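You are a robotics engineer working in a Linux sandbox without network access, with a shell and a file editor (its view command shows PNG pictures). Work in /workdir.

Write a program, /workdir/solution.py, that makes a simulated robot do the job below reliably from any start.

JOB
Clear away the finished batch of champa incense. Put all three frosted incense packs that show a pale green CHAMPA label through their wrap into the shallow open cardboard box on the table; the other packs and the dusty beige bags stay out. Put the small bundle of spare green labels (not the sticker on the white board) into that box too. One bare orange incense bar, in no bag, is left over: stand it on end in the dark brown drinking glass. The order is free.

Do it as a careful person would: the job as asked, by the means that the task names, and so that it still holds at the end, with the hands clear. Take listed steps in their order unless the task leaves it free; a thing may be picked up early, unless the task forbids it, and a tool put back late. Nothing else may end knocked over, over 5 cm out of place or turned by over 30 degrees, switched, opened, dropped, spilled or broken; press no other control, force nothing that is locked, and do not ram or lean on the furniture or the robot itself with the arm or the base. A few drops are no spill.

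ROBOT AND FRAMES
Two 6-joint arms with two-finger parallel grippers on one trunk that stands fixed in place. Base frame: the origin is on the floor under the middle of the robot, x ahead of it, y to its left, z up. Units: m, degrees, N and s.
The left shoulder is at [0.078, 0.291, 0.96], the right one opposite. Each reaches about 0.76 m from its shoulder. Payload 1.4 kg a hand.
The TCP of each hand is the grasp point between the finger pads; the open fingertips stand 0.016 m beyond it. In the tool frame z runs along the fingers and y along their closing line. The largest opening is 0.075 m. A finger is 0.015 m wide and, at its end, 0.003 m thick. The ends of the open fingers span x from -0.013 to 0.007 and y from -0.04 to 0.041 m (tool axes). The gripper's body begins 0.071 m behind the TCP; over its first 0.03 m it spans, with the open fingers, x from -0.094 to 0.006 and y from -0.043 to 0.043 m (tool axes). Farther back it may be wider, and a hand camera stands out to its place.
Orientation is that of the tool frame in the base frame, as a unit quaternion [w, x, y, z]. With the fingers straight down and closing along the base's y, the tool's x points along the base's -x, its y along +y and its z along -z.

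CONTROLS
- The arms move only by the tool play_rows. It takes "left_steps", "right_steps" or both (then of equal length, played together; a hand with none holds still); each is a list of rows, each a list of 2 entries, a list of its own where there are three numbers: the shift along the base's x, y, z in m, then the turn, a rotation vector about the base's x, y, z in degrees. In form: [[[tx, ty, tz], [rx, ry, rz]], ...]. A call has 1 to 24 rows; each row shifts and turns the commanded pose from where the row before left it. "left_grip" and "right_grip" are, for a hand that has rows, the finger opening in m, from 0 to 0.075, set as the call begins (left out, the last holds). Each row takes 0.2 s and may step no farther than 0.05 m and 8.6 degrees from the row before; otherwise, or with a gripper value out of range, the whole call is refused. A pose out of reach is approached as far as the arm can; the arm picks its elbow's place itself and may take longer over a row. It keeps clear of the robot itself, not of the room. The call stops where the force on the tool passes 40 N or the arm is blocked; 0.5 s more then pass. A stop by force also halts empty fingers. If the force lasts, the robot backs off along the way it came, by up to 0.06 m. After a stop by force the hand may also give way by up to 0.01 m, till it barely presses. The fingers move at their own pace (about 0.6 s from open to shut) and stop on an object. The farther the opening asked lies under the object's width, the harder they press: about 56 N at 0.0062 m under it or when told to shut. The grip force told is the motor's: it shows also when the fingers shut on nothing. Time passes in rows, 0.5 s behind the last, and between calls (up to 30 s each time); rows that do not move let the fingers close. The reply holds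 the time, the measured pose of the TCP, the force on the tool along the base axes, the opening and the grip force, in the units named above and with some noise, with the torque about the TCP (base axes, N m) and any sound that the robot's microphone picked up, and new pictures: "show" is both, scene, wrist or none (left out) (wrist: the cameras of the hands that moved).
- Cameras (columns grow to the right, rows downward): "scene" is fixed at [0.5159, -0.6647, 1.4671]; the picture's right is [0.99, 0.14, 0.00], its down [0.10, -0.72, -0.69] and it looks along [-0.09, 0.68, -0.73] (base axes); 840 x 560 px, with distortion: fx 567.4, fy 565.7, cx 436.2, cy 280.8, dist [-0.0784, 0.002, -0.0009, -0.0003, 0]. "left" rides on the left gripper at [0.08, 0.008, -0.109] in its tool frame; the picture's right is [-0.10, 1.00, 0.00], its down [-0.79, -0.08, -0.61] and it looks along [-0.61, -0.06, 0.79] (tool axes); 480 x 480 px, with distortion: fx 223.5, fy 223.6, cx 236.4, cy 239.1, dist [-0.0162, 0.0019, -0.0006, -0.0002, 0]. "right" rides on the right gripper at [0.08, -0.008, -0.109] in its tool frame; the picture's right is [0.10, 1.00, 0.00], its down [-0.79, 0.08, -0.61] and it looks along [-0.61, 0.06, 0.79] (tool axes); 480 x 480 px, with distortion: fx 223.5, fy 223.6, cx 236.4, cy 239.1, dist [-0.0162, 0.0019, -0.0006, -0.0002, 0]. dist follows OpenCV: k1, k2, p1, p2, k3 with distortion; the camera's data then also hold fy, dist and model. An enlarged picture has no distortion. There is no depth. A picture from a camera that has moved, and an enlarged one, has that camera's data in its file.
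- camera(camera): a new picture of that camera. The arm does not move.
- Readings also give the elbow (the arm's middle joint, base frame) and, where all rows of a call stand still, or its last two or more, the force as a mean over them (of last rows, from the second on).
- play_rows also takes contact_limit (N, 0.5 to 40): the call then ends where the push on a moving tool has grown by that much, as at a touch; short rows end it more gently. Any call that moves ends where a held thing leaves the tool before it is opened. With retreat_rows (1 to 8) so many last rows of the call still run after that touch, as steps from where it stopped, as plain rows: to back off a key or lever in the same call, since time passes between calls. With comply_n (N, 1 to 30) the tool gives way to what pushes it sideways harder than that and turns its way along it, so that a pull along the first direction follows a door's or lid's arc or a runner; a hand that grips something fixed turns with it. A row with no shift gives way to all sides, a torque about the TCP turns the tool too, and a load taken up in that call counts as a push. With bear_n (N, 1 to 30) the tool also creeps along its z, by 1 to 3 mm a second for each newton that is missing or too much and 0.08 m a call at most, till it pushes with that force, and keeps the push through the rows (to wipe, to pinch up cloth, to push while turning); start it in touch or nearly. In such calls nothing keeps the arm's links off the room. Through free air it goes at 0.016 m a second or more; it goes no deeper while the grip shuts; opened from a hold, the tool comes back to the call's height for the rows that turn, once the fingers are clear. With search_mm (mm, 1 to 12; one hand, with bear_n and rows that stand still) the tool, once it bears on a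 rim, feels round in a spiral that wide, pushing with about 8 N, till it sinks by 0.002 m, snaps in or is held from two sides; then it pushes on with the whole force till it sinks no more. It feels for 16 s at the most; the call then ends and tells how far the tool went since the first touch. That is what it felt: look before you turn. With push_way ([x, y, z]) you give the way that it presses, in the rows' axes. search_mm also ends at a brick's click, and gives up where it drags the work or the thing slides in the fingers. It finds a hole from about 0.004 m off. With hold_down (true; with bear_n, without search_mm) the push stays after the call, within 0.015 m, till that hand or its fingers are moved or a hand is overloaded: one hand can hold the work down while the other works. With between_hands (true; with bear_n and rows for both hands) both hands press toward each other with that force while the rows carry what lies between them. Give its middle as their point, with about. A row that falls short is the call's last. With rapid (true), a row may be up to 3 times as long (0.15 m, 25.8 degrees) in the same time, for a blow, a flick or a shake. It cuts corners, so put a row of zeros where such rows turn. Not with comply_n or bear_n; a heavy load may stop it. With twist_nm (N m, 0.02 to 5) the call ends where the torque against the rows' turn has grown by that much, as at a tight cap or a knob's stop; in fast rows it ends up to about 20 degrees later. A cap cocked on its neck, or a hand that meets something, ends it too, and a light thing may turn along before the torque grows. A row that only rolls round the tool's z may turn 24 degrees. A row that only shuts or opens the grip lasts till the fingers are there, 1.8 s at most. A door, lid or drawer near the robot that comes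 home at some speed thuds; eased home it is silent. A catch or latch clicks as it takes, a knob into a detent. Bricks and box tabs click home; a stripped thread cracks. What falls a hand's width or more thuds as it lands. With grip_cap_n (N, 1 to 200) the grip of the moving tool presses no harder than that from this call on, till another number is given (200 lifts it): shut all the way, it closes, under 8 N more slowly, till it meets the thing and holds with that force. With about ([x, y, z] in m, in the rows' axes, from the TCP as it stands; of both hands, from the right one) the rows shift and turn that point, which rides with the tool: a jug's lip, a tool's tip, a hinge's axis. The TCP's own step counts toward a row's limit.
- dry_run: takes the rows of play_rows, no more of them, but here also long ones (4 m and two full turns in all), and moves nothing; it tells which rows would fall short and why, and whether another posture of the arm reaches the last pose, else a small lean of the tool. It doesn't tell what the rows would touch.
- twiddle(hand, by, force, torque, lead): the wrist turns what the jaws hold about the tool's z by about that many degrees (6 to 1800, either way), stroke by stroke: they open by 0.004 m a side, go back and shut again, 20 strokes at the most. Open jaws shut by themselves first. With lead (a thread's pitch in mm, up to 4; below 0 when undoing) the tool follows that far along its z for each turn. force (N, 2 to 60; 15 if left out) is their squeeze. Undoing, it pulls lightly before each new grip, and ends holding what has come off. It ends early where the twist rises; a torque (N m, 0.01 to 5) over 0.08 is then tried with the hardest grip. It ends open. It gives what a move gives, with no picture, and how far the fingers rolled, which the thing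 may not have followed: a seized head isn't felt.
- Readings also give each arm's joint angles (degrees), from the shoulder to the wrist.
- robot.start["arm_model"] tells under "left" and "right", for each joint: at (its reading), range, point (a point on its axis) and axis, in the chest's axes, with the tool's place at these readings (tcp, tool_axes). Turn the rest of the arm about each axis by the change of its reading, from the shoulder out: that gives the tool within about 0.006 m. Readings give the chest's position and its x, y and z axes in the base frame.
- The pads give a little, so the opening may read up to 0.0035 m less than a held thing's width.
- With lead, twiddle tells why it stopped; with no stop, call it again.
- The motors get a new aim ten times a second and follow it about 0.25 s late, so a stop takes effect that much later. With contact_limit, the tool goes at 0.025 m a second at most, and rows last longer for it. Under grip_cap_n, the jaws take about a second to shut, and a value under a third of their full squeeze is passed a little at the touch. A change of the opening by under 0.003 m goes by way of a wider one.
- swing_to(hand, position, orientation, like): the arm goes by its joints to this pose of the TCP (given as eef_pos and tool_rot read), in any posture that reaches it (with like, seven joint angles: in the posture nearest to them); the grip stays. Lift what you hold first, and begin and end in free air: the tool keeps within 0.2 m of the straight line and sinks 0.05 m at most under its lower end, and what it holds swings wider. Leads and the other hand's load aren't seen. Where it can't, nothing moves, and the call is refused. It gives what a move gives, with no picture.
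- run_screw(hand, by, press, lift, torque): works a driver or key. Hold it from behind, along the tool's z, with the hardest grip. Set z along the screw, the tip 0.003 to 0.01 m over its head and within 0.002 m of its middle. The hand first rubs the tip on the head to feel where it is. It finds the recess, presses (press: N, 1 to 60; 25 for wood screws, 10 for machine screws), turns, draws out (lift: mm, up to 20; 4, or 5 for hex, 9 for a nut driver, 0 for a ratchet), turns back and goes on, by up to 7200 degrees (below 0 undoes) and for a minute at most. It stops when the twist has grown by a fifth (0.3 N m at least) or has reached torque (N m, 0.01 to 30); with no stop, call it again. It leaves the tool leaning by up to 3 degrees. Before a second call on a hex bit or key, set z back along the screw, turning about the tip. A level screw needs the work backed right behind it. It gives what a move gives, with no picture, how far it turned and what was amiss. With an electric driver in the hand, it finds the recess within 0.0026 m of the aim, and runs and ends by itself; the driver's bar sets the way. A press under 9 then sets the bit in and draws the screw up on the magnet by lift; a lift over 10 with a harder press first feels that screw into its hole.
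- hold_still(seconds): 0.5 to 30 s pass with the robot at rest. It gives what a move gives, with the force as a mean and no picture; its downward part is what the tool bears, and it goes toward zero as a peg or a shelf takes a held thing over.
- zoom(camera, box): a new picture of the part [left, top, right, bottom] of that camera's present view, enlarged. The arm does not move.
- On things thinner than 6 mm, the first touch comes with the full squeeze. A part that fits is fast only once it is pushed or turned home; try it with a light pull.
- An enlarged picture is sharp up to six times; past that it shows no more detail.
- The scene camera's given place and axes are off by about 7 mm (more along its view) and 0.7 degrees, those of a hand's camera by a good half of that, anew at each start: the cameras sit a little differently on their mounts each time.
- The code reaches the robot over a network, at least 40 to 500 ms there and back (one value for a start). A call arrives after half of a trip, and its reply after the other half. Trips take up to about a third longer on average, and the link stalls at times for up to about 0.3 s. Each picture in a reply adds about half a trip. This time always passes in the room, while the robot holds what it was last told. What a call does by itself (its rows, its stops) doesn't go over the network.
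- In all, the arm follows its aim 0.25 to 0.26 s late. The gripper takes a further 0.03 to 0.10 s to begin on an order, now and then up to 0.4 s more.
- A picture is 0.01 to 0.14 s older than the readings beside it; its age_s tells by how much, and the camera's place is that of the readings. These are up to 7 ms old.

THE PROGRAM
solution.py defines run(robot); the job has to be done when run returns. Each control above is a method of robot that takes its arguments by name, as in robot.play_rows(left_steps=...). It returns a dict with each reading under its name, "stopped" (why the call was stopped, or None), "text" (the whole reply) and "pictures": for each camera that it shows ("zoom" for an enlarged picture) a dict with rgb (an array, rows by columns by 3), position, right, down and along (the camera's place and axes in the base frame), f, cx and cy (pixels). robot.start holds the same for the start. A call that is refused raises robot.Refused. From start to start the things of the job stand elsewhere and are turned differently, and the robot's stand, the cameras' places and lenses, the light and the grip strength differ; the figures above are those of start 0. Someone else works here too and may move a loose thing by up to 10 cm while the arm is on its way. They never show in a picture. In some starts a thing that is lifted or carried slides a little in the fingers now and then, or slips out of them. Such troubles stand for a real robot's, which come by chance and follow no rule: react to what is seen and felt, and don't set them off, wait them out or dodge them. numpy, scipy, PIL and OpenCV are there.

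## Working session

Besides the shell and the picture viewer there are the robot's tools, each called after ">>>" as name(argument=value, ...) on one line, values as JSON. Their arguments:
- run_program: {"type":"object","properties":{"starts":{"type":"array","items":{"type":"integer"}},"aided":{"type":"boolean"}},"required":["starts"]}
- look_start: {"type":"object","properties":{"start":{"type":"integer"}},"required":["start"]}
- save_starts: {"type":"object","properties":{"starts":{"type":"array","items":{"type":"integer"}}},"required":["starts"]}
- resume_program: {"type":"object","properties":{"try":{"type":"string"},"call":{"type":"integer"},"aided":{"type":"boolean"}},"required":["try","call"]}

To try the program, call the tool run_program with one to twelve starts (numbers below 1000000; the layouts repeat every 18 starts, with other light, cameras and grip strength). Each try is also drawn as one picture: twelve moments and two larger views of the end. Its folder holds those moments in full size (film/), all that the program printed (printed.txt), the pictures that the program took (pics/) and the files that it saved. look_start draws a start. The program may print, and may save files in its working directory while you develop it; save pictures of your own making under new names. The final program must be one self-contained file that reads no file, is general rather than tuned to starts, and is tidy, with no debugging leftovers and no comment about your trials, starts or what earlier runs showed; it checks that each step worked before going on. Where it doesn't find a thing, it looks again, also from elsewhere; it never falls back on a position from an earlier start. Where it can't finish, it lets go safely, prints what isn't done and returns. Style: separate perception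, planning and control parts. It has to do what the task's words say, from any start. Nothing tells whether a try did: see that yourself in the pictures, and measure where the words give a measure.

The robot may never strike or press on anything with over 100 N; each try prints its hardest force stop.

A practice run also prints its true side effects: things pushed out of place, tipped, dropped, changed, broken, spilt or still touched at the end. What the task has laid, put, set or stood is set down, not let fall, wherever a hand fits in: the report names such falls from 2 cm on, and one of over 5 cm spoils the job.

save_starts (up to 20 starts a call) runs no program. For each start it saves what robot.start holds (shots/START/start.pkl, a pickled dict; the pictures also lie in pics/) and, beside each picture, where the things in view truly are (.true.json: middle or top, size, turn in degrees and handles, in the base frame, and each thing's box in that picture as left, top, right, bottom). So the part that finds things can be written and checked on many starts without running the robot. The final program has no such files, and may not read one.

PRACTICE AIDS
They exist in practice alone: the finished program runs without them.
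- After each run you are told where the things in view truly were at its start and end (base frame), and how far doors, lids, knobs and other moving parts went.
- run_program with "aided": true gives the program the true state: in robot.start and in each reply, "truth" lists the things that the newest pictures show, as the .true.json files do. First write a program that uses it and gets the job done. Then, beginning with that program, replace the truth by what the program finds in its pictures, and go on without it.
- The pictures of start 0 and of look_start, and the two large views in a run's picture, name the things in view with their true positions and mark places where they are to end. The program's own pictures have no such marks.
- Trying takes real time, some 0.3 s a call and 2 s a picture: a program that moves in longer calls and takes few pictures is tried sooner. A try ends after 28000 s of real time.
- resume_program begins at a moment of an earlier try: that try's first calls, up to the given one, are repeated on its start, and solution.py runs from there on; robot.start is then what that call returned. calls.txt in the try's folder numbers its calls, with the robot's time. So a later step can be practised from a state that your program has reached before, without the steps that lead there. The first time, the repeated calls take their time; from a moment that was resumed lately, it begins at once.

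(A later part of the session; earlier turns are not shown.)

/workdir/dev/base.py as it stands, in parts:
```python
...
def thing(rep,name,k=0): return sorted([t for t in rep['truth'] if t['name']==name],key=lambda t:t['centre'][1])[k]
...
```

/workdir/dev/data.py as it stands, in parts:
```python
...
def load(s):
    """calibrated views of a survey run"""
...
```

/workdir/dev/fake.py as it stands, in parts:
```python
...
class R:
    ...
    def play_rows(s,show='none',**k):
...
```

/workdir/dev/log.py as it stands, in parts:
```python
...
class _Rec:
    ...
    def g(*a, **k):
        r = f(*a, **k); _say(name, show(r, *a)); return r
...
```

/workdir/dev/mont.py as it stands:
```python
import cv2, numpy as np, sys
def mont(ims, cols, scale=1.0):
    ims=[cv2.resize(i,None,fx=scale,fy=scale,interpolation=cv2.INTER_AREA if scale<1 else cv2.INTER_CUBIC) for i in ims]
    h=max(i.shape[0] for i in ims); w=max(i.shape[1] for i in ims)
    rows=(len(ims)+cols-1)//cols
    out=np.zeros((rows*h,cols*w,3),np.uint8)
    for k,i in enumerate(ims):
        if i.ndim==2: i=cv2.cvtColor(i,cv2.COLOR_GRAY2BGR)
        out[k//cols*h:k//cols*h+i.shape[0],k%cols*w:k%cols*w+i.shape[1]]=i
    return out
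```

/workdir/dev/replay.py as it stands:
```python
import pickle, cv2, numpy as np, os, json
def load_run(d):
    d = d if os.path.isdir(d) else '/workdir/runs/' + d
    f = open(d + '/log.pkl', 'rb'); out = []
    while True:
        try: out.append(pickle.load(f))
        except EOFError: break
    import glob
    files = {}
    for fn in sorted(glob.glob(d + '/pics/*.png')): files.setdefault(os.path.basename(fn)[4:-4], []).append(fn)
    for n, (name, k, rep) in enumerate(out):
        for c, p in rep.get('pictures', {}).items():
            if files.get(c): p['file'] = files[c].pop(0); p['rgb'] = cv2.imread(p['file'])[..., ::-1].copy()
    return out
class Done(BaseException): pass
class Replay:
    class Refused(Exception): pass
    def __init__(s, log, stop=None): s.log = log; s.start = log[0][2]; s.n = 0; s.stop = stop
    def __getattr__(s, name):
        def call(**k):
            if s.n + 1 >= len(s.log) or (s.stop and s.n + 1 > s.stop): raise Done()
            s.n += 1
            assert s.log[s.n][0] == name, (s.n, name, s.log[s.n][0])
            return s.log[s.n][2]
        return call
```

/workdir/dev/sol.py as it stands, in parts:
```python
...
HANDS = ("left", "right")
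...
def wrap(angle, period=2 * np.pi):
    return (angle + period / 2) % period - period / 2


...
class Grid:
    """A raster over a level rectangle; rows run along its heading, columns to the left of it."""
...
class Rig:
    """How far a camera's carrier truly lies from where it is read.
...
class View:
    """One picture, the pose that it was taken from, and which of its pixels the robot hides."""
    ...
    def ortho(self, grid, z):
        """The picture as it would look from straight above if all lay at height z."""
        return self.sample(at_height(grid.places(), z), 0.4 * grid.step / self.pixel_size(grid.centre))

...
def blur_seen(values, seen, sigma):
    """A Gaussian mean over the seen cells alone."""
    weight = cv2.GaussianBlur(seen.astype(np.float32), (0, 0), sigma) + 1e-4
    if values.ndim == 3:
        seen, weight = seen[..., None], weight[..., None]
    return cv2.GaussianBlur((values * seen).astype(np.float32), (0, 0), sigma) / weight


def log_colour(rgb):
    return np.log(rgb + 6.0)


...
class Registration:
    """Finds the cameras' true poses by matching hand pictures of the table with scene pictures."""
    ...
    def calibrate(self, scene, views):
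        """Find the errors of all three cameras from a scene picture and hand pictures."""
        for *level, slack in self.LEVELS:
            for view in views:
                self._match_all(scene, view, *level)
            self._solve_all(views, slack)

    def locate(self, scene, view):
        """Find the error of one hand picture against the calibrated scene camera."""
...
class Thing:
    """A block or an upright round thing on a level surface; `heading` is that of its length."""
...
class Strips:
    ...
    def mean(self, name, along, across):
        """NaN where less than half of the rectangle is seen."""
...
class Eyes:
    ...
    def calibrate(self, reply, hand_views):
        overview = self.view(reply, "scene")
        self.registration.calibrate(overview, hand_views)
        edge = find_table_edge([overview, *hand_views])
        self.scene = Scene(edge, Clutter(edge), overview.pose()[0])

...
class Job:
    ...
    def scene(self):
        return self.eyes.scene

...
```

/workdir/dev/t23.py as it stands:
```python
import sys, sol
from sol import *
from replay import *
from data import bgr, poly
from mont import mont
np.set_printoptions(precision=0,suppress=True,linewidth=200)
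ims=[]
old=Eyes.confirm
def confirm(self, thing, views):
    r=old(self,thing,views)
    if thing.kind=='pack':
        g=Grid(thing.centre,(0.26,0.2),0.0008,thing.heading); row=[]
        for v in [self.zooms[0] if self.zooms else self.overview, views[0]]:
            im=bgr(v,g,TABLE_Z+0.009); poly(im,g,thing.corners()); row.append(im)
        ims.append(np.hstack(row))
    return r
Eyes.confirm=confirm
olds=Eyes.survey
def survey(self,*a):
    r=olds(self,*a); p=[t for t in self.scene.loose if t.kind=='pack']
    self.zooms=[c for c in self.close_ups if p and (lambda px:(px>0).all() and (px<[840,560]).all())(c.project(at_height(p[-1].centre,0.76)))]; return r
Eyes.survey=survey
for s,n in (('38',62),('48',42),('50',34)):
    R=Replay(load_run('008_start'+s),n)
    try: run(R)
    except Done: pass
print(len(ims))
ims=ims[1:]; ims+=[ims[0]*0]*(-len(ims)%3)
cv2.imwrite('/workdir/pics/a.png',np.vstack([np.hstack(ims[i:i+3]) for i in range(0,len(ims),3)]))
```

```bash
cd /workdir/dev; python - <<'E'
s=open('replay.py').read()
a=s.index('    def __getattr__')
s=s[:a]+'''    def play_rows(s, **k):
        s.n += 1
        while s.n < len(s.log) and s.log[s.n][0] != 'play_rows': s.n += 1
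        if s.n >= len(s.log) or (s.stop and s.n > s.stop): raise Done()
        return s.log[s.n][2]
    def zoom(s, camera, box):
        best, n = (0.5, None), s.n + 1
        while n < len(s.log) and s.log[n][0] == 'zoom':
            b = s.log[n][1]['box']
            i = max(0, min(b[2], box[2]) - max(b[0], box[0])) * max(0, min(b[3], box[3]) - max(b[1], box[1]))
            i /= (box[2] - box[0]) * (box[3] - box[1])
            if i > best[0] and s.log[n][1]['camera'] == camera: best = (i, s.log[n][2])
            n += 1
        return best[1] or {'pictures': {'zoom': s.log[s.n][2]['pictures'][camera]}}
'''
open('replay.py','w').write(s)
E
time python t23.py
```

```text
The pack needs another try: it is not where it was seen.
The pack needs another try: the fingers have not got down beside it.
The pack needs another try: it is not where it was seen.
The pack needs another try: the fingers have not got down beside it.
The pack needs another try: the fingers have not got down beside it.
The pack needs another try: it is not where it was seen.
9
real	2m45.008s
user	2m47.725s
sys	0m1.872s
```

View /workdir/pics/a.png

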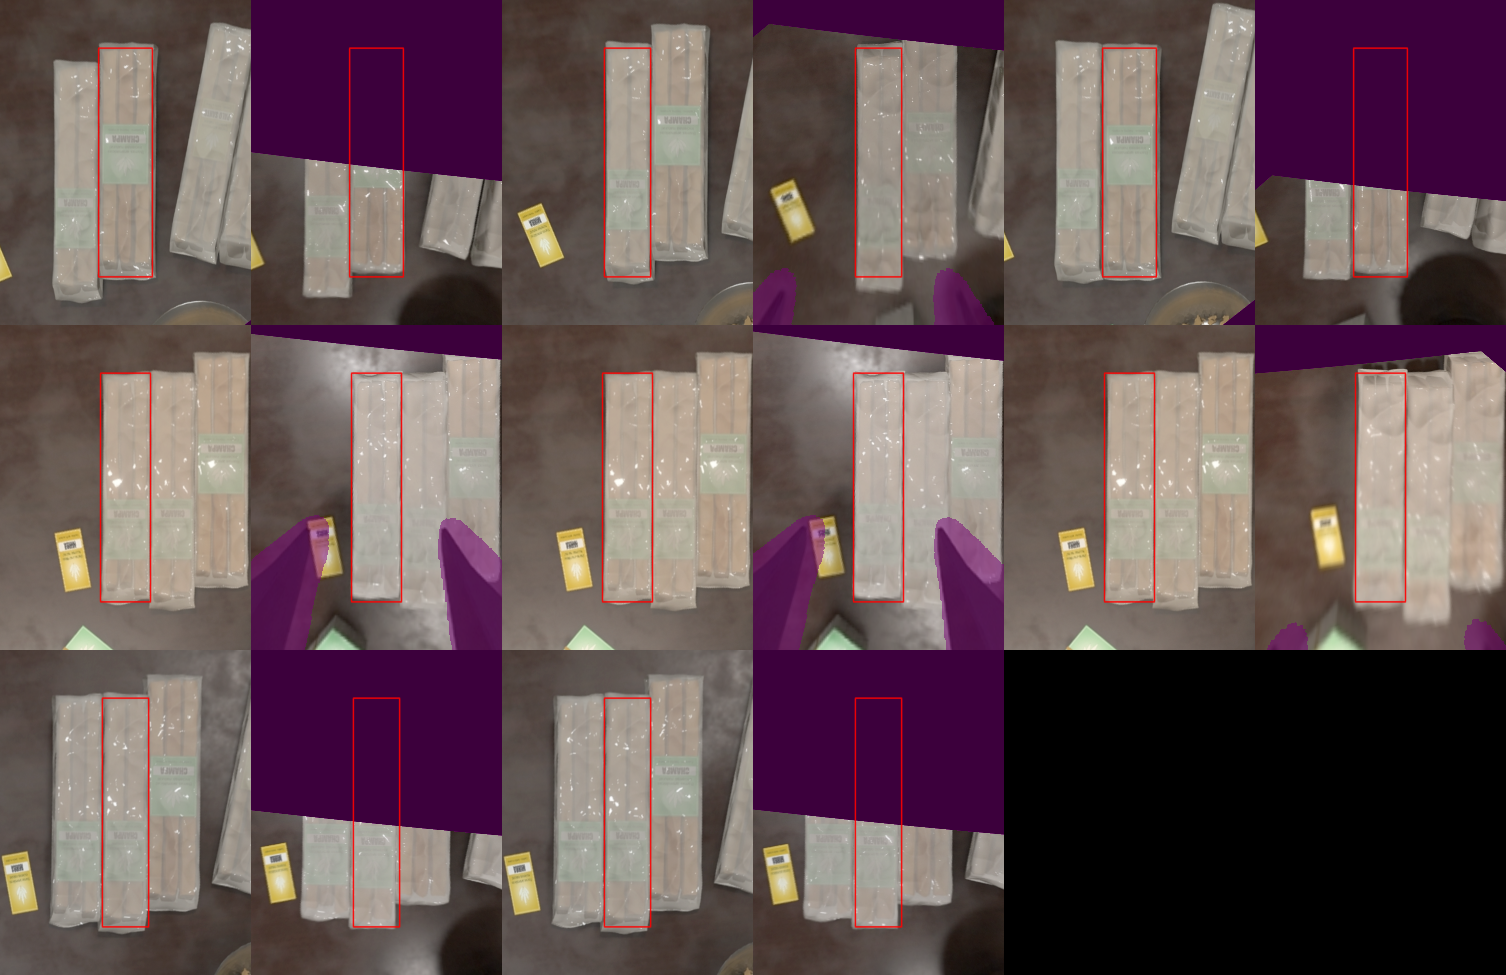

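```bash
cd /workdir; cp solution.py dev/solution_008.py; cat > solution.py <<'E'
import numpy as np, time
def run(robot):
    h='right'; Z=[0,0,0]
    def go(tag,dz,n,still=0,full=False,**k):
        t=time.time()
        r=robot.play_rows(right_steps=[[[0,0,dz],Z]]*n+[[Z,Z]]*still,**k)
        print(tag,r['clock'],(np.array(r[h+'_eef_pos'])*1000).round(1),r[h+'_force'],f'wall {time.time()-t:.0f}',(r['stopped'] or '')[:200 if full else 18])
        if full: print('   keys',[k for k in r if not k.startswith(('left_','right_'))]); print('   ',r['text'][:420].replace('\n',' / '))
        return r
    go('down',-0.02,2,1)
    go('c5',-0.005,10,full=True,contact_limit=5)
    go('still',0,1)
    go('up',0.035,1,1); go('dn',-0.01,1)
    go('c3',-0.005,10,contact_limit=3)
    go('up',0.035,1,1); go('dn',-0.01,1)
    go('c8',-0.025,2,contact_limit=8)
    go('up',0.035,1,1)
    go('c5 after up',-0.025,2,contact_limit=5)
    go('up',0.035,1,1); go('dn',-0.01,1)
    go('bear',0,2,full=True,bear_n=2,push_way=[0,0,-1])
    go('still',0,1)
    go('up',0.035,1,1); go('dn',-0.01,1)
    for i in range(8): go('slow',-0.005,1)
    go('up',0.04,2,1)
E
```

```text
(no output)
```

>>> resume_program(try="008_start37", call=8)

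```text
start 37: the program ran to its end; ended at 73 s after 26 calls; force stops 0; side effects: none; picture: runs/009_start37/film.png
truly, at the start (base frame, m): incense bar middle [0.382, 0.004, 0.755], turned 78.0 degrees; tumbler top [0.61, -0.081, 0.754], turned 108.0 degrees; incense pack middle [0.428, 0.115, 0.757], turned -96.0 degrees; order box top [0.38, -0.164, 0.754], turned 97.0 degrees; incense pack middle [0.436, 0.151, 0.758], turned -97.0 degrees; bundle of champa labels middle [0.624, 0.135, 0.755], turned 121.0 degrees; incense pack middle [0.422, 0.192, 0.757], turned -97.0 degrees; open order box middle [0.38, -0.164, 0.785], turned 97.0 degrees; tape strip middle [0.25, 0.035, 0.75], turned -90.0 degrees; incense pack middle [0.415, 0.263, 0.757], turned -107.0 degrees; incense pack middle [0.419, 0.302, 0.763], turned -106.0 degrees; label slip middle [0.479, 0.065, 0.751]; dark brown glass tumbler middle [0.61, -0.081, 0.813], turned 108.0 degrees; incense pack middle [0.415, 0.342, 0.761], turned -106.0 degrees; packing tape roll middle [0.387, -0.471, 0.774], turned -90.0 degrees; sealed bundle of cellophane bags middle [0.404, 0.421, 0.752]
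truly, at the end (base frame, m): incense bar middle [0.382, 0.004, 0.755], turned 78.0 degrees; incense pack middle [0.428, 0.115, 0.757], turned -96.0 degrees; order box top [0.38, -0.164, 0.754], turned 97.0 degrees; incense pack middle [0.436, 0.151, 0.758], turned -97.0 degrees; bundle of champa labels middle [0.624, 0.135, 0.755], turned 121.0 degrees; incense pack middle [0.422, 0.192, 0.757], turned -97.0 degrees; tape strip middle [0.25, 0.035, 0.75], turned -90.0 degrees; label slip middle [0.479, 0.065, 0.751]; open order box middle [0.38, -0.164, 0.785], turned 97.0 degrees; incense pack middle [0.415, 0.263, 0.757], turned -107.0 degrees; incense pack middle [0.419, 0.302, 0.763], turned -106.0 degrees; dark brown glass tumbler middle [0.61, -0.081, 0.813], turned 108.0 degrees; new cellophane bag middle [0.399, 0.427, 0.755]; sealed bundle of cellophane bags middle [0.404, 0.421, 0.752]; crumpled empty bag middle [0.398, 0.552, 0.762]; incense pack middle [0.415, 0.342, 0.761], turned -106.0 degrees
bout the tool's z of", 'chest position', 'chest axes', 'stopped in row 9 (right hand)', 'pictures']
    clock: 42.4 / left_eef_pos: [0.2021, 0.4454, 1.0196] / left_tool_rot: [-0.003, -0.001, 1.0, 0.004] / left_force: [0.0, -0.4, 0.8] / left_wrist_torque: [0.06, -0.01, 0.0] / left_grip_width: 0.0749 / left_grasp_force: 0.0 / left_joint angles: [-37.6, -7.3, 0.0, 102.4, 84.8, 90.5, -37.5] / left_elbow: [0.0482, 0.289, 1.2213] / right_eef_pos: [0.3137, 0.0191, 0.7648] / right_tool_rot: [0.026, 0.985, -0.12, 0.121] / right_force: [0.4, 1.8, 0.7
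still 43.4 [313.9  18.8 764.8] [-0.4, -0.2, -0.5] wall 2 
up 44.8 [312.7  14.9 794. ] [0.6, 1.6, -2.2] wall 6 
dn 45.9 [314.9  18.7 794.2] [-1.1, -1.3, 2.2] wall 5 
c3 48.3 [314.5  18.8 764.8] [0.3, 1.0, 1.1] wall 19 stopped in row 8 (
up 49.6 [312.8  15.7 794.5] [-0.5, -1.6, -1.8] wall 6 
dn 50.6 [314.9  19.8 794.5] [-2.0, -4.3, 2.1] wall 5 
c8 53.2 [315.2  21.8 764.7] [0.7, 2.1, 0.4] wall 20 stopped in row 2 (
up 54.4 [313.1  17.2 793.4] [0.0, 0.5, -2.7] wall 7 
c5 after up 56.2 [313.6  19.4 786.5] [1.7, 2.4, -1.1] wall 11 stopped in row 1 (
up 57.5 [314.2  20.4 819. ] [-0.4, -0.4, -1.1] wall 6 
dn 58.5 [315.   21.5 817.2] [-2.4, -4.7, 0.7] wall 3 
bear 59.7 [315.2  23.4 816.6] [0.2, -0.5, 1.8] wall 4 
   keys ['stopped', 'text', 'clock', "right joints allow a turn about the tool's z of", 'chest position', 'chest axes', 'pictures']
    clock: 59.7 / left_eef_pos: [0.202, 0.4454, 1.0196] / left_tool_rot: [-0.002, -0.001, 1.0, 0.004] / left_force: [-0.4, 1.0, -0.1] / left_mean force: [0.16, -0.37, -0.31] / left_wrist_torque: [0.03, -0.02, -0.01] / left_grip_width: 0.0749 / left_grasp_force: 0.1 / left_joint angles: [-37.7, -7.3, 0.0, 102.4, 84.8, 90.5, -37.5] / left_elbow: [0.0482, 0.289, 1.2213] / right_eef_pos: [0.3152, 0.0234, 0.8166] / right_tool_rot: [0.022, 0.985, -
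still 60.7 [315.2  23.4 816.6] [-0.4, 0.2, 2.7] wall 1 
up 61.9 [312.3  17.1 837.9] [0.6, 2.3, -3.2] wall 6 
dn 62.9 [313.8  21.7 837.6] [0.1, -0.9, 1.2] wall 6 
slow 63.9 [314.9  24.  836.9] [-0.9, -2.0, 2.1] wall 3 
slow 65.0 [315.4  23.9 831.9] [-0.3, -0.7, 1.4] wall 3 
slow 66.0 [314.6  23.9 827.5] [0.5, 0.4, 2.9] wall 3 
slow 67.0 [314.9  22.6 821.6] [-0.5, 1.0, 1.3] wall 3 
slow 68.0 [314.6  23.2 815.8] [-0.8, -3.3, 3.1] wall 5 
slow 69.0 [315.8  23.5 811. ] [-0.4, -1.3, 1.7] wall 4 
slow 70.0 [315.   23.3 807.3] [-0.6, -0.9, 1.8] wall 4 
slow 71.1 [315.1  22.2 801.2] [-1.7, -2.8, 2.5] wall 3 
up 72.5 [314.   20.2 871.4] [0.7, 0.4, -1.9] wall 7
```

```bash
cd /workdir/dev; cat > t24.py <<'E'
import sys,glob,numpy as np
from t22h import logs
for d in sorted(glob.glob('/workdir/runs/'+sys.argv[1])):
    L=logs(d); T=[t for _,_,r in L for t in r.get('truth') or []]
    b=[t for t in T if t['name']=='incense bar'][-1]; g=[t for t in T if 'glass' in t['name']]
    print(d[-7:],{k:v for k,v in b.items() if k not in('name','size')}, g[-1]['centre'] if g else None)
print(g[-1])
E
cat > t22h.py <<'E'
import pickle
def logs(d):
    f=open(d+'/log.pkl','rb'); out=[]
    while True:
        try: out.append(pickle.load(f))
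        except EOFError: return out
E
python t24.py '008*'; python - <<'E'
import cv2,glob,numpy as np
f=sorted(glob.glob('/workdir/runs/008_start36/pics/*scene.png'))[-1]; z=sorted(glob.glob('/workdir/runs/008_start36/pics/*zoom.png'))
print(f,z[-5:])
im=np.hstack([cv2.imread(f),cv2.imread(z[-3])]); cv2.imwrite('/workdir/pics/a.png',im)
E
```

```text
start36 {'centre': [0.631, -0.045, 0.839], 'yaw': 91.0, 'tilt': 90, 'foot_top_z': [0.754, 0.924]} [0.627, -0.043, 0.813]
start37 {'centre': [0.382, 0.004, 0.755], 'yaw': 78.0, 'tilt': 0, 'foot_top_z': [0.75, 0.761]} [0.61, -0.081, 0.813]
start38 {'centre': [0.56, -0.058, 0.839], 'yaw': 26.0, 'tilt': 90, 'foot_top_z': [0.754, 0.924]} [0.562, -0.054, 0.813]
start39 {'centre': [0.692, -0.043, 0.839], 'yaw': 90.0, 'tilt': 90, 'foot_top_z': [0.754, 0.924]} [0.686, -0.047, 0.813]
start41 {'centre': [0.664, -0.075, 0.839], 'yaw': 50.0, 'tilt': 90, 'foot_top_z': [0.754, 0.924]} [0.656, -0.073, 0.813]
start43 {'centre': [0.638, -0.107, 0.839], 'yaw': -43.0, 'tilt': 90, 'foot_top_z': [0.754, 0.924]} [0.631, -0.11, 0.813]
start44 {'centre': [0.417, 0.062, 0.755], 'yaw': 122.0, 'tilt': 0, 'foot_top_z': [0.75, 0.761]} [0.638, 0.019, 0.813]
start45 {'centre': [0.61, -0.063, 0.839], 'yaw': -90.0, 'tilt': 90, 'foot_top_z': [0.754, 0.924]} [0.607, -0.058, 0.813]
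start48 {'centre': [0.675, -0.052, 0.839], 'yaw': 74.0, 'tilt': 90, 'foot_top_z': [0.754, 0.924]} [0.673, -0.054, 0.813]
start49 {'centre': [0.599, -0.085, 0.839], 'yaw': 109.0, 'tilt': 90, 'foot_top_z': [0.754, 0.924]} [0.597, -0.093, 0.813]
start50 {'centre': [0.611, -0.017, 0.839], 'yaw': -146.0, 'tilt': 90, 'foot_top_z': [0.754, 0.924]} [0.615, -0.016, 0.813]
start53 {'centre': [0.642, -0.134, 0.839], 'yaw': 75.0, 'tilt': 90, 'foot_top_z': [0.754, 0.924]} [0.63, -0.128, 0.813]
{'name': 'dark brown glass tumbler', 'centre': [0.63, -0.128, 0.813], 'size': [0.076, 0.074, 0.125], 'yaw': -55.0, 'tilt': 0, 'foot_top_z': [0.75, 0.875]}
/workdir/runs/008_start36/pics/108_scene.png ['/workdir/runs/008_start36/pics/099_zoom.png', '/workdir/runs/008_start36/pics/100_zoom.png', '/workdir/runs/008_start36/pics/109_zoom.png', '/workdir/runs/008_start36/pics/110_zoom.png', '/workdir/runs/008_start36/pics/111_zoom.png']Traceback (most recent call last):
  File "<stdin>", line 4, in <module>
    return _nx.concatenate(arrs, 1, dtype=dtype, casting=casting)
           ~~~~~~~~~~~~~~~^^^^^^^^^^^^^^^^^^^^^^^^^^^^^^^^^^^^^^^
ValueError: all the input array dimensions except for the concatenation axis must match exactly, but along dimension 0, the array at index 0 has size 560 and the array at index 1 has size 564
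```

View /workdir/pics/a.png

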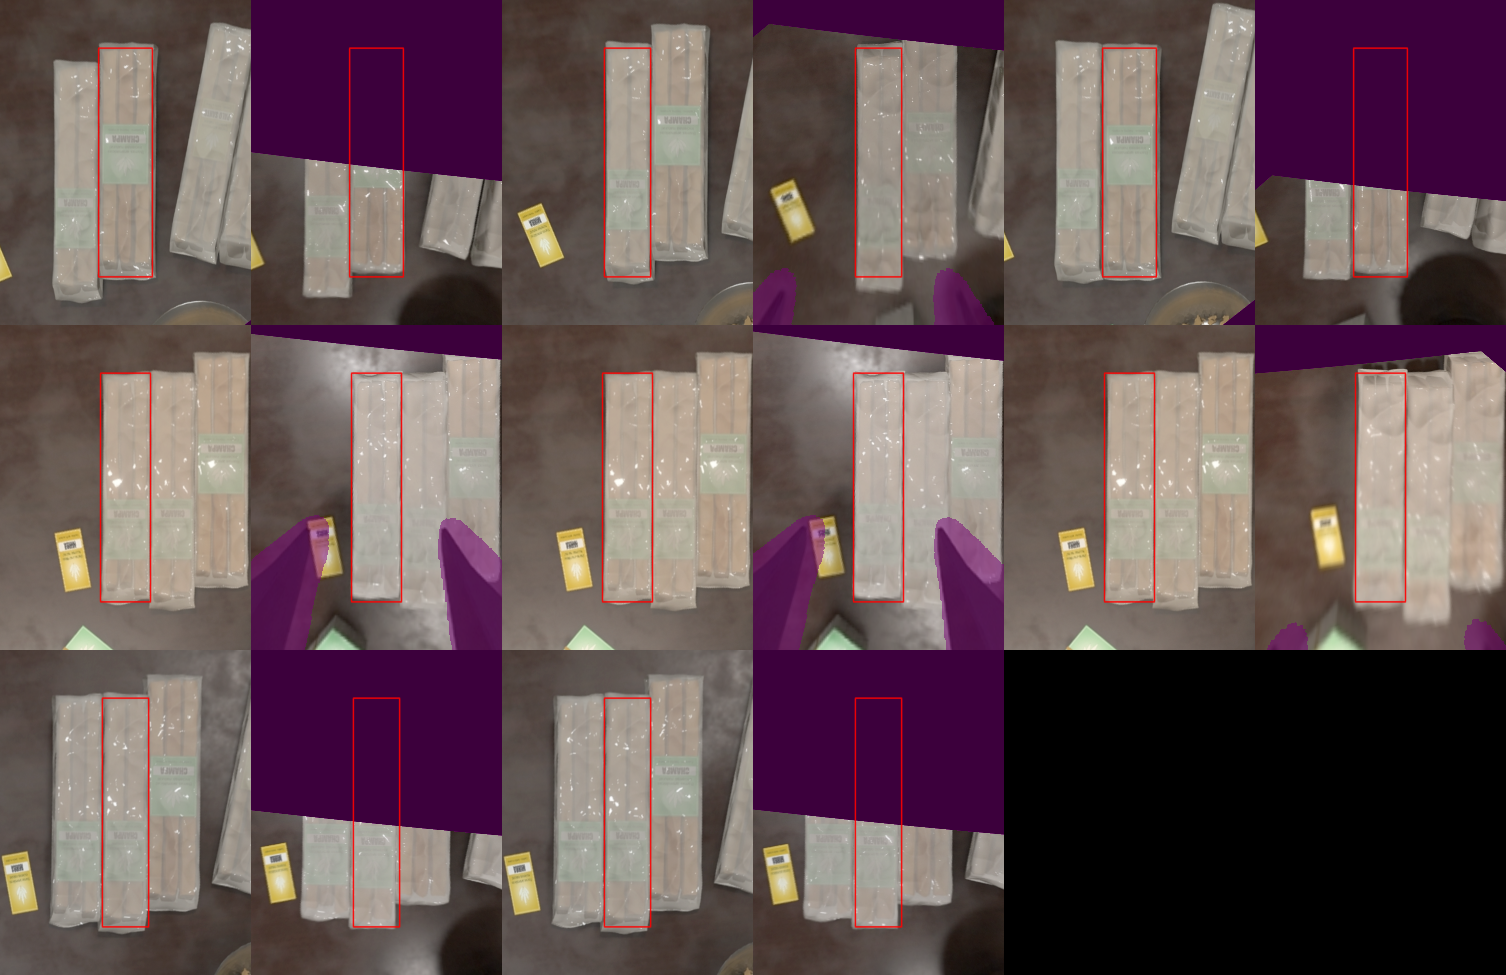

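```bash
cd /workdir/dev; python - <<'E'
import cv2,glob,numpy as np
d='/workdir/runs/008_start36/pics/'
cv2.imwrite('/workdir/pics/a.png',np.hstack([cv2.imread(d+'108_scene.png')[:400],cv2.resize(cv2.imread(d+'109_zoom.png'),(600,400))]))
E
```

```text
(no output)
```

View /workdir/pics/a.png

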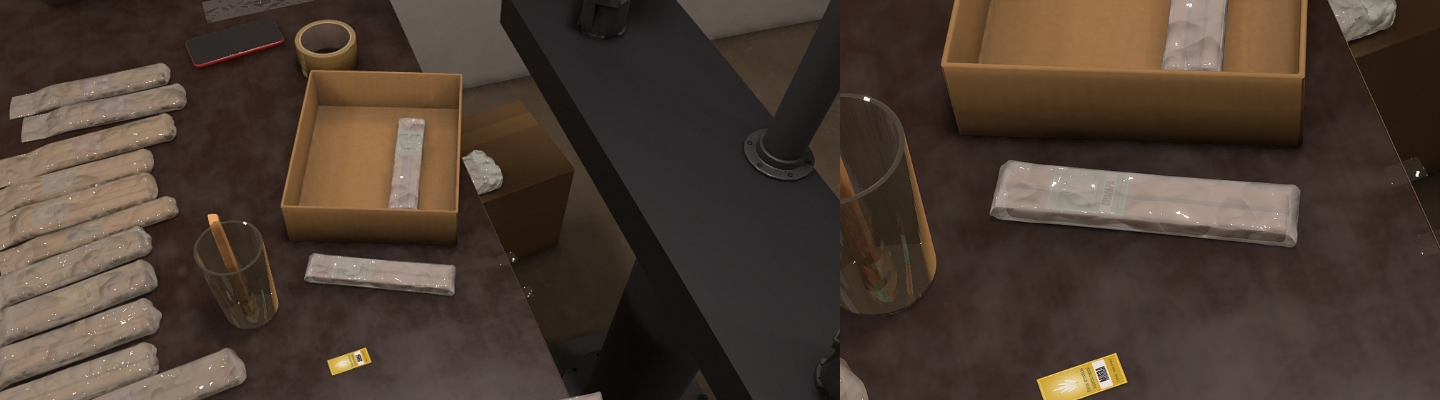

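```bash
cd /workdir/dev; python - <<'E'
from t22h import logs
import numpy as np
for s in (37,44,41):
    L=logs(f'/workdir/runs/008_start{s}')
    for name,k,r in L[-2:]:
        h='left' if 'left_steps' in k else 'right'
        print(s,len(k[h+'_steps']),r[h+'_eef_pos'],r[h+'_joint angles'],{a:b for a,b in r.items() if not a.startswith(('left_','right_','chest')) and a not in('text','truth','pictures','clock')})
E
tail -12 /workdir/runs/008_start41/trace.txt | cut -c1-120 | grep File
```

```text
37 13 [0.452, -0.2993, 0.9475] [6.6, 13.9, 0.0, 98.1, 49.7, 91.8, -63.7] {'stopped': None, "right joints allow a turn about the tool's z of": [190.0, -50.0], 'stops so far': '1, the hardest at 40 N'}
37 12 [0.205, -0.4381, 1.025] [-37.1, -6.1, 0.0, 100.2, 87.3, 88.9, -36.0] {'stopped': None, 'right hand out of reach, approached as far as the arm can': 'row 10 (row 10: joint 4 at its end (1 is at the shoulder); short by 0.005 m and 1.0 degrees)', "right joints allow a turn about the tool's z of": [100.0, -20.0], 'stops so far': '1, the hardest at 40 N'}
44 4 [0.4818, 0.103, 0.8635] [20.9, 57.8, 0.0, 45.3, 78.4, 90.9, 55.0] {'stopped': None, "left joints allow a turn about the tool's z of": [40.0, -60.0], 'stops so far': '1, the hardest at 40 N'}
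44 17 [0.2233, 0.446, 1.0272] [-36.6, -1.5, 0.0, 95.4, 87.6, 88.5, -33.1] {'stopped': None, 'left hand out of reach, approached as far as the arm can': 'row 15 (row 15: joint 4 at its end (1 is at the shoulder); short by 0.015 m and 3.0 degrees)', "left joints allow a turn about the tool's z of": [30.0, -110.0], 'stops so far': '1, the hardest at 40 N'}
41 1 [0.6973, 0.132, 0.7743] [15.5, 76.0, 0.0, 38.4, 21.8, 94.9, 8.3] {'stopped': None, "left joints allow a turn about the tool's z of": [130.0, -110.0]}
41 1 [0.6984, 0.1329, 0.7762] [15.4, 75.9, 0.0, 38.1, 22.1, 95.0, 8.3] {'stopped': None, "left joints allow a turn about the tool's z of": [120.0, -110.0]}
  File "solution.py", line 1508, in move
  File "solution.py", line 1497, in follow
  File "solution.py", line 1537, in _rows
```

```bash
cd /workdir/dev; cat > t25.py <<'E'
"""cache: calibrated rigs + located hover views + overviews for aided runs"""
import sys, os, pickle, glob
from sol import *
from replay import *
def prep(run):
    log=load_run(run); f=f'/workdir/pics/cache_{run}.pkl'
    rigs={n:Rig() for n in('scene',)+HANDS}; reg=Registration(rigs)
    V=lambda n,c: View(log[n][2]['pictures'][c],c,rigs[c],log[n][2])
    cache=pickle.load(open(f,'rb')) if os.path.exists(f) else {}
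    first=[V(n,h) for n in(0,1) for h in HANDS]; ov=V(2,'scene')
    if 'rig' not in cache:
        reg.calibrate(ov,first); cache['rig']={n:r.error for n,r in rigs.items()}; cache['first']=[v.own_error for v in first]
    for n in rigs: rigs[n].error=cache['rig'][n]
    for v,e in zip(first,cache['first']): v.own_error=e
    out=[]
    for n,(name,k,rep) in enumerate(log):
        P=rep.get('pictures',{})
        if name!='play_rows' or 'scene' not in P or n<2: continue
        hands=[h for h in HANDS if h in P]; sc=V(n,'scene')
        if not hands:
            parked=all(abs(rep[h+'_eef_pos'][1])>0.4 for h in HANDS)
            if parked: ov=sc
            out.append(('overview' if parked else 'scene',n,sc,None,rep)); continue
        w=V(n,hands[0])
        if n not in cache:
            if rep[hands[0]+'_grasp_force']<10: reg.locate(ov,w)
            cache[n]=w.own_error
        w.own_error=cache[n]; out.append(('hover' if rep[hands[0]+'_grasp_force']<10 else 'carry',n,sc,w,rep))
    pickle.dump(cache,open(f,'wb'))
    return first,out,log
def truths(rep):
    T={}
    for t in rep.get('truth') or []:
        k={'incense bar':'bar','bundle of champa labels':'bundle'}.get(t['name'])
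        if t['name']=='incense pack' and 'size' in t: k={(36,179):'pack1',(34,186):'pack2',(42,184):'pack3'}.get((round(t['size'][0]*1000),round(t['size'][1]*1000)))
        if k: T[k]=Thing(k.rstrip('123'),np.array(t['centre'][:2]),wrap(np.radians(t['yaw']+90),np.pi),(t['size'][1],t['size'][0],t['size'][2]),1.0,t['foot_top_z'][0])
    return T
if __name__=='__main__':
    for r in sys.argv[1:]: prep(r); print(r,flush=True)
E
(python t25.py 008_start36 008_start38 008_start39 008_start41 008_start43 008_start37 > /dev/null &  python t25.py 008_start45 008_start48 008_start49 008_start50 008_start53 008_start44; wait)
```

```text
008_start45
008_start48
008_start49
008_start50
008_start53
008_start44
```

```bash
cd /workdir/dev; cat > t26.py <<'E'
from t25 import *
np.set_printoptions(precision=2,suppress=True,linewidth=200)
def likeness(first, second, thing, reach):
    grid = Grid(thing.centre, np.array(thing.size[:2]) + 0.024 + 2 * reach, 0.0015, thing.heading)
    planes, sight = [], []
    for view in (first, second):
        rgb, seen = view.ortho(grid, thing.foot + 0.7 * thing.size[2])
        logs = cv2.morphologyEx(log_colour(rgb), cv2.MORPH_OPEN, np.ones((3, 3)))
        looks = np.dstack([logs.mean(2), logs[..., 0] - logs[..., 2], 2 * (logs[..., 1] - logs[..., 0])])
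        planes.append(blur_seen(looks, seen, 1.0) - blur_seen(looks, seen, 0.012 / grid.step)); sight.append(seen)
    pad = int(reach / grid.step); rows, cols = np.array(grid.shape) - 2 * pad
    best = -1
    for i, j in itertools.product(range(2 * pad + 1), repeat=2):
        both = sight[0][pad:pad + rows, pad:pad + cols] & sight[1][i:i + rows, j:j + cols]
        if both.mean() < 0.2: continue
        a, b = planes[0][pad:pad + rows, pad:pad + cols][both], planes[1][i:i + rows, j:j + cols][both]
        best = max(best, (a * b).sum() / np.sqrt((a * a).sum() * (b * b).sum()))
    return best
if __name__=='__main__':
  R={}
  for s in (36,38,39,41,43,45,48,49,50,53):
    first,V,log=prep(f'008_start{s}'); ref=None; olds=[]
    for tag,n,sc,w,rep in V:
        T=truths(rep)
        for (rv,RT) in olds[-2:]:
          for k,t in RT.items():
            if k not in T or t.foot>0.752 or t.size[2]>0.02: continue
            d=np.linalg.norm(T[k].centre-t.centre); mv='same' if d<0.002 else 'little' if d<0.02 else 'moved'
            if tag=='overview': R.setdefault(('ov',mv,t.kind),[]).append(likeness(rv,sc,t,0.0))
            if tag=='hover' and np.linalg.norm(w.tool[0][:2]-t.centre)<0.125:
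                R.setdefault(('hov-scene',mv,t.kind),[]).append(likeness(rv,sc,t,0.0))
                R.setdefault(('hov-wrist',mv,t.kind),[]).append(likeness(rv,w,t,0.006))
                for dd in ((0.03,0),(0,0.04)):
                    w.read_origin[:2]+=dd; R.setdefault(('hov-wrist','shift%s'%(dd,),t.kind),[]).append(likeness(rv,w,t,0.006)); w.read_origin[:2]-=dd
        if tag=='overview': olds.append((sc,T))
  for k in sorted(R):
    v=np.sort(R[k]); u=v[v>-1]; print(k,len(v),'hidden',len(v)-len(u),u[:5],u[-4:])
E
time python t26.py
```

```text
('hov-scene', 'little', 'pack') 4 hidden 1 [0.6  0.73 0.93] [0.6  0.73 0.93]
('hov-scene', 'moved', 'bar') 3 hidden 0 [-0.05  0.12  0.16] [-0.05  0.12  0.16]
('hov-scene', 'moved', 'bundle') 2 hidden 0 [-0.11  0.2 ] [-0.11  0.2 ]
('hov-scene', 'moved', 'pack') 10 hidden 0 [0.11 0.11 0.15 0.17 0.19] [0.23 0.24 0.28 0.37]
('hov-scene', 'same', 'bar') 17 hidden 2 [0.81 0.81 0.85 0.89 0.89] [0.98 0.98 0.99 0.99]
('hov-scene', 'same', 'bundle') 27 hidden 4 [0.78 0.78 0.78 0.78 0.79] [0.97 0.98 0.99 0.99]
('hov-scene', 'same', 'pack') 143 hidden 37 [0.43 0.55 0.57 0.57 0.57] [1. 1. 1. 1.]
('hov-wrist', 'little', 'pack') 4 hidden 0 [0.6  0.6  0.64 0.72] [0.6  0.6  0.64 0.72]
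('hov-wrist', 'moved', 'bar') 3 hidden 0 [-0.03  0.07  0.12] [-0.03  0.07  0.12]
('hov-wrist', 'moved', 'bundle') 2 hidden 0 [-0.03  0.38] [-0.03  0.38]
('hov-wrist', 'moved', 'pack') 10 hidden 0 [0.05 0.1  0.14 0.15 0.17] [0.19 0.32 0.32 0.39]
('hov-wrist', 'same', 'bar') 17 hidden 0 [0.43 0.47 0.51 0.54 0.57] [0.68 0.72 0.74 0.74]
('hov-wrist', 'same', 'bundle') 27 hidden 5 [0.77 0.77 0.78 0.78 0.81] [0.88 0.88 0.97 0.97]
('hov-wrist', 'same', 'pack') 143 hidden 6 [0.54 0.57 0.58 0.58 0.58] [0.94 0.94 0.98 0.98]
('hov-wrist', 'shift(0, 0.04)', 'bar') 20 hidden 0 [0.02 0.07 0.07 0.08 0.1 ] [0.25 0.38 0.4  0.54]
('hov-wrist', 'shift(0, 0.04)', 'bundle') 29 hidden 0 [-0.05 -0.04  0.02  0.03  0.05] [0.29 0.3  0.33 0.33]
('hov-wrist', 'shift(0, 0.04)', 'pack') 157 hidden 4 [-0.21 -0.21 -0.18 -0.17 -0.16] [0.34 0.35 0.35 0.36]
('hov-wrist', 'shift(0.03, 0)', 'bar') 20 hidden 0 [-0.11 -0.01  0.03  0.07  0.08] [0.62 0.62 0.63 0.71]
('hov-wrist', 'shift(0.03, 0)', 'bundle') 29 hidden 0 [-0.12 -0.12 -0.11 -0.11 -0.09] [0.25 0.29 0.3  0.3 ]
('hov-wrist', 'shift(0.03, 0)', 'pack') 157 hidden 1 [-0.12 -0.12 -0.09 -0.09 -0.07] [0.9 0.9 0.9 0.9]
('ov', 'little', 'pack') 16 hidden 0 [0.4 0.4 0.4 0.4 0.6] [0.87 0.89 0.96 0.97]
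('ov', 'moved', 'bar') 29 hidden 0 [0.01 0.02 0.02 0.02 0.02] [0.27 0.28 0.28 0.28]
('ov', 'moved', 'bundle') 9 hidden 0 [0.   0.   0.02 0.04 0.06] [0.06 0.23 0.23 0.23]
('ov', 'moved', 'pack') 40 hidden 0 [-0.01  0.05  0.05  0.06  0.07] [0.32 0.37 0.4  0.4 ]
('ov', 'same', 'bar') 2 hidden 0 [1. 1.] [1. 1.]
('ov', 'same', 'bundle') 79 hidden 0 [0.99 0.99 1.   1.   1.  ] [1. 1. 1. 1.]
('ov', 'same', 'pack') 190 hidden 0 [0.68 0.73 0.73 0.73 0.74] [1. 1. 1. 1.]
real	0m22.332s
user	0m22.239s
sys	0m0.280s
```

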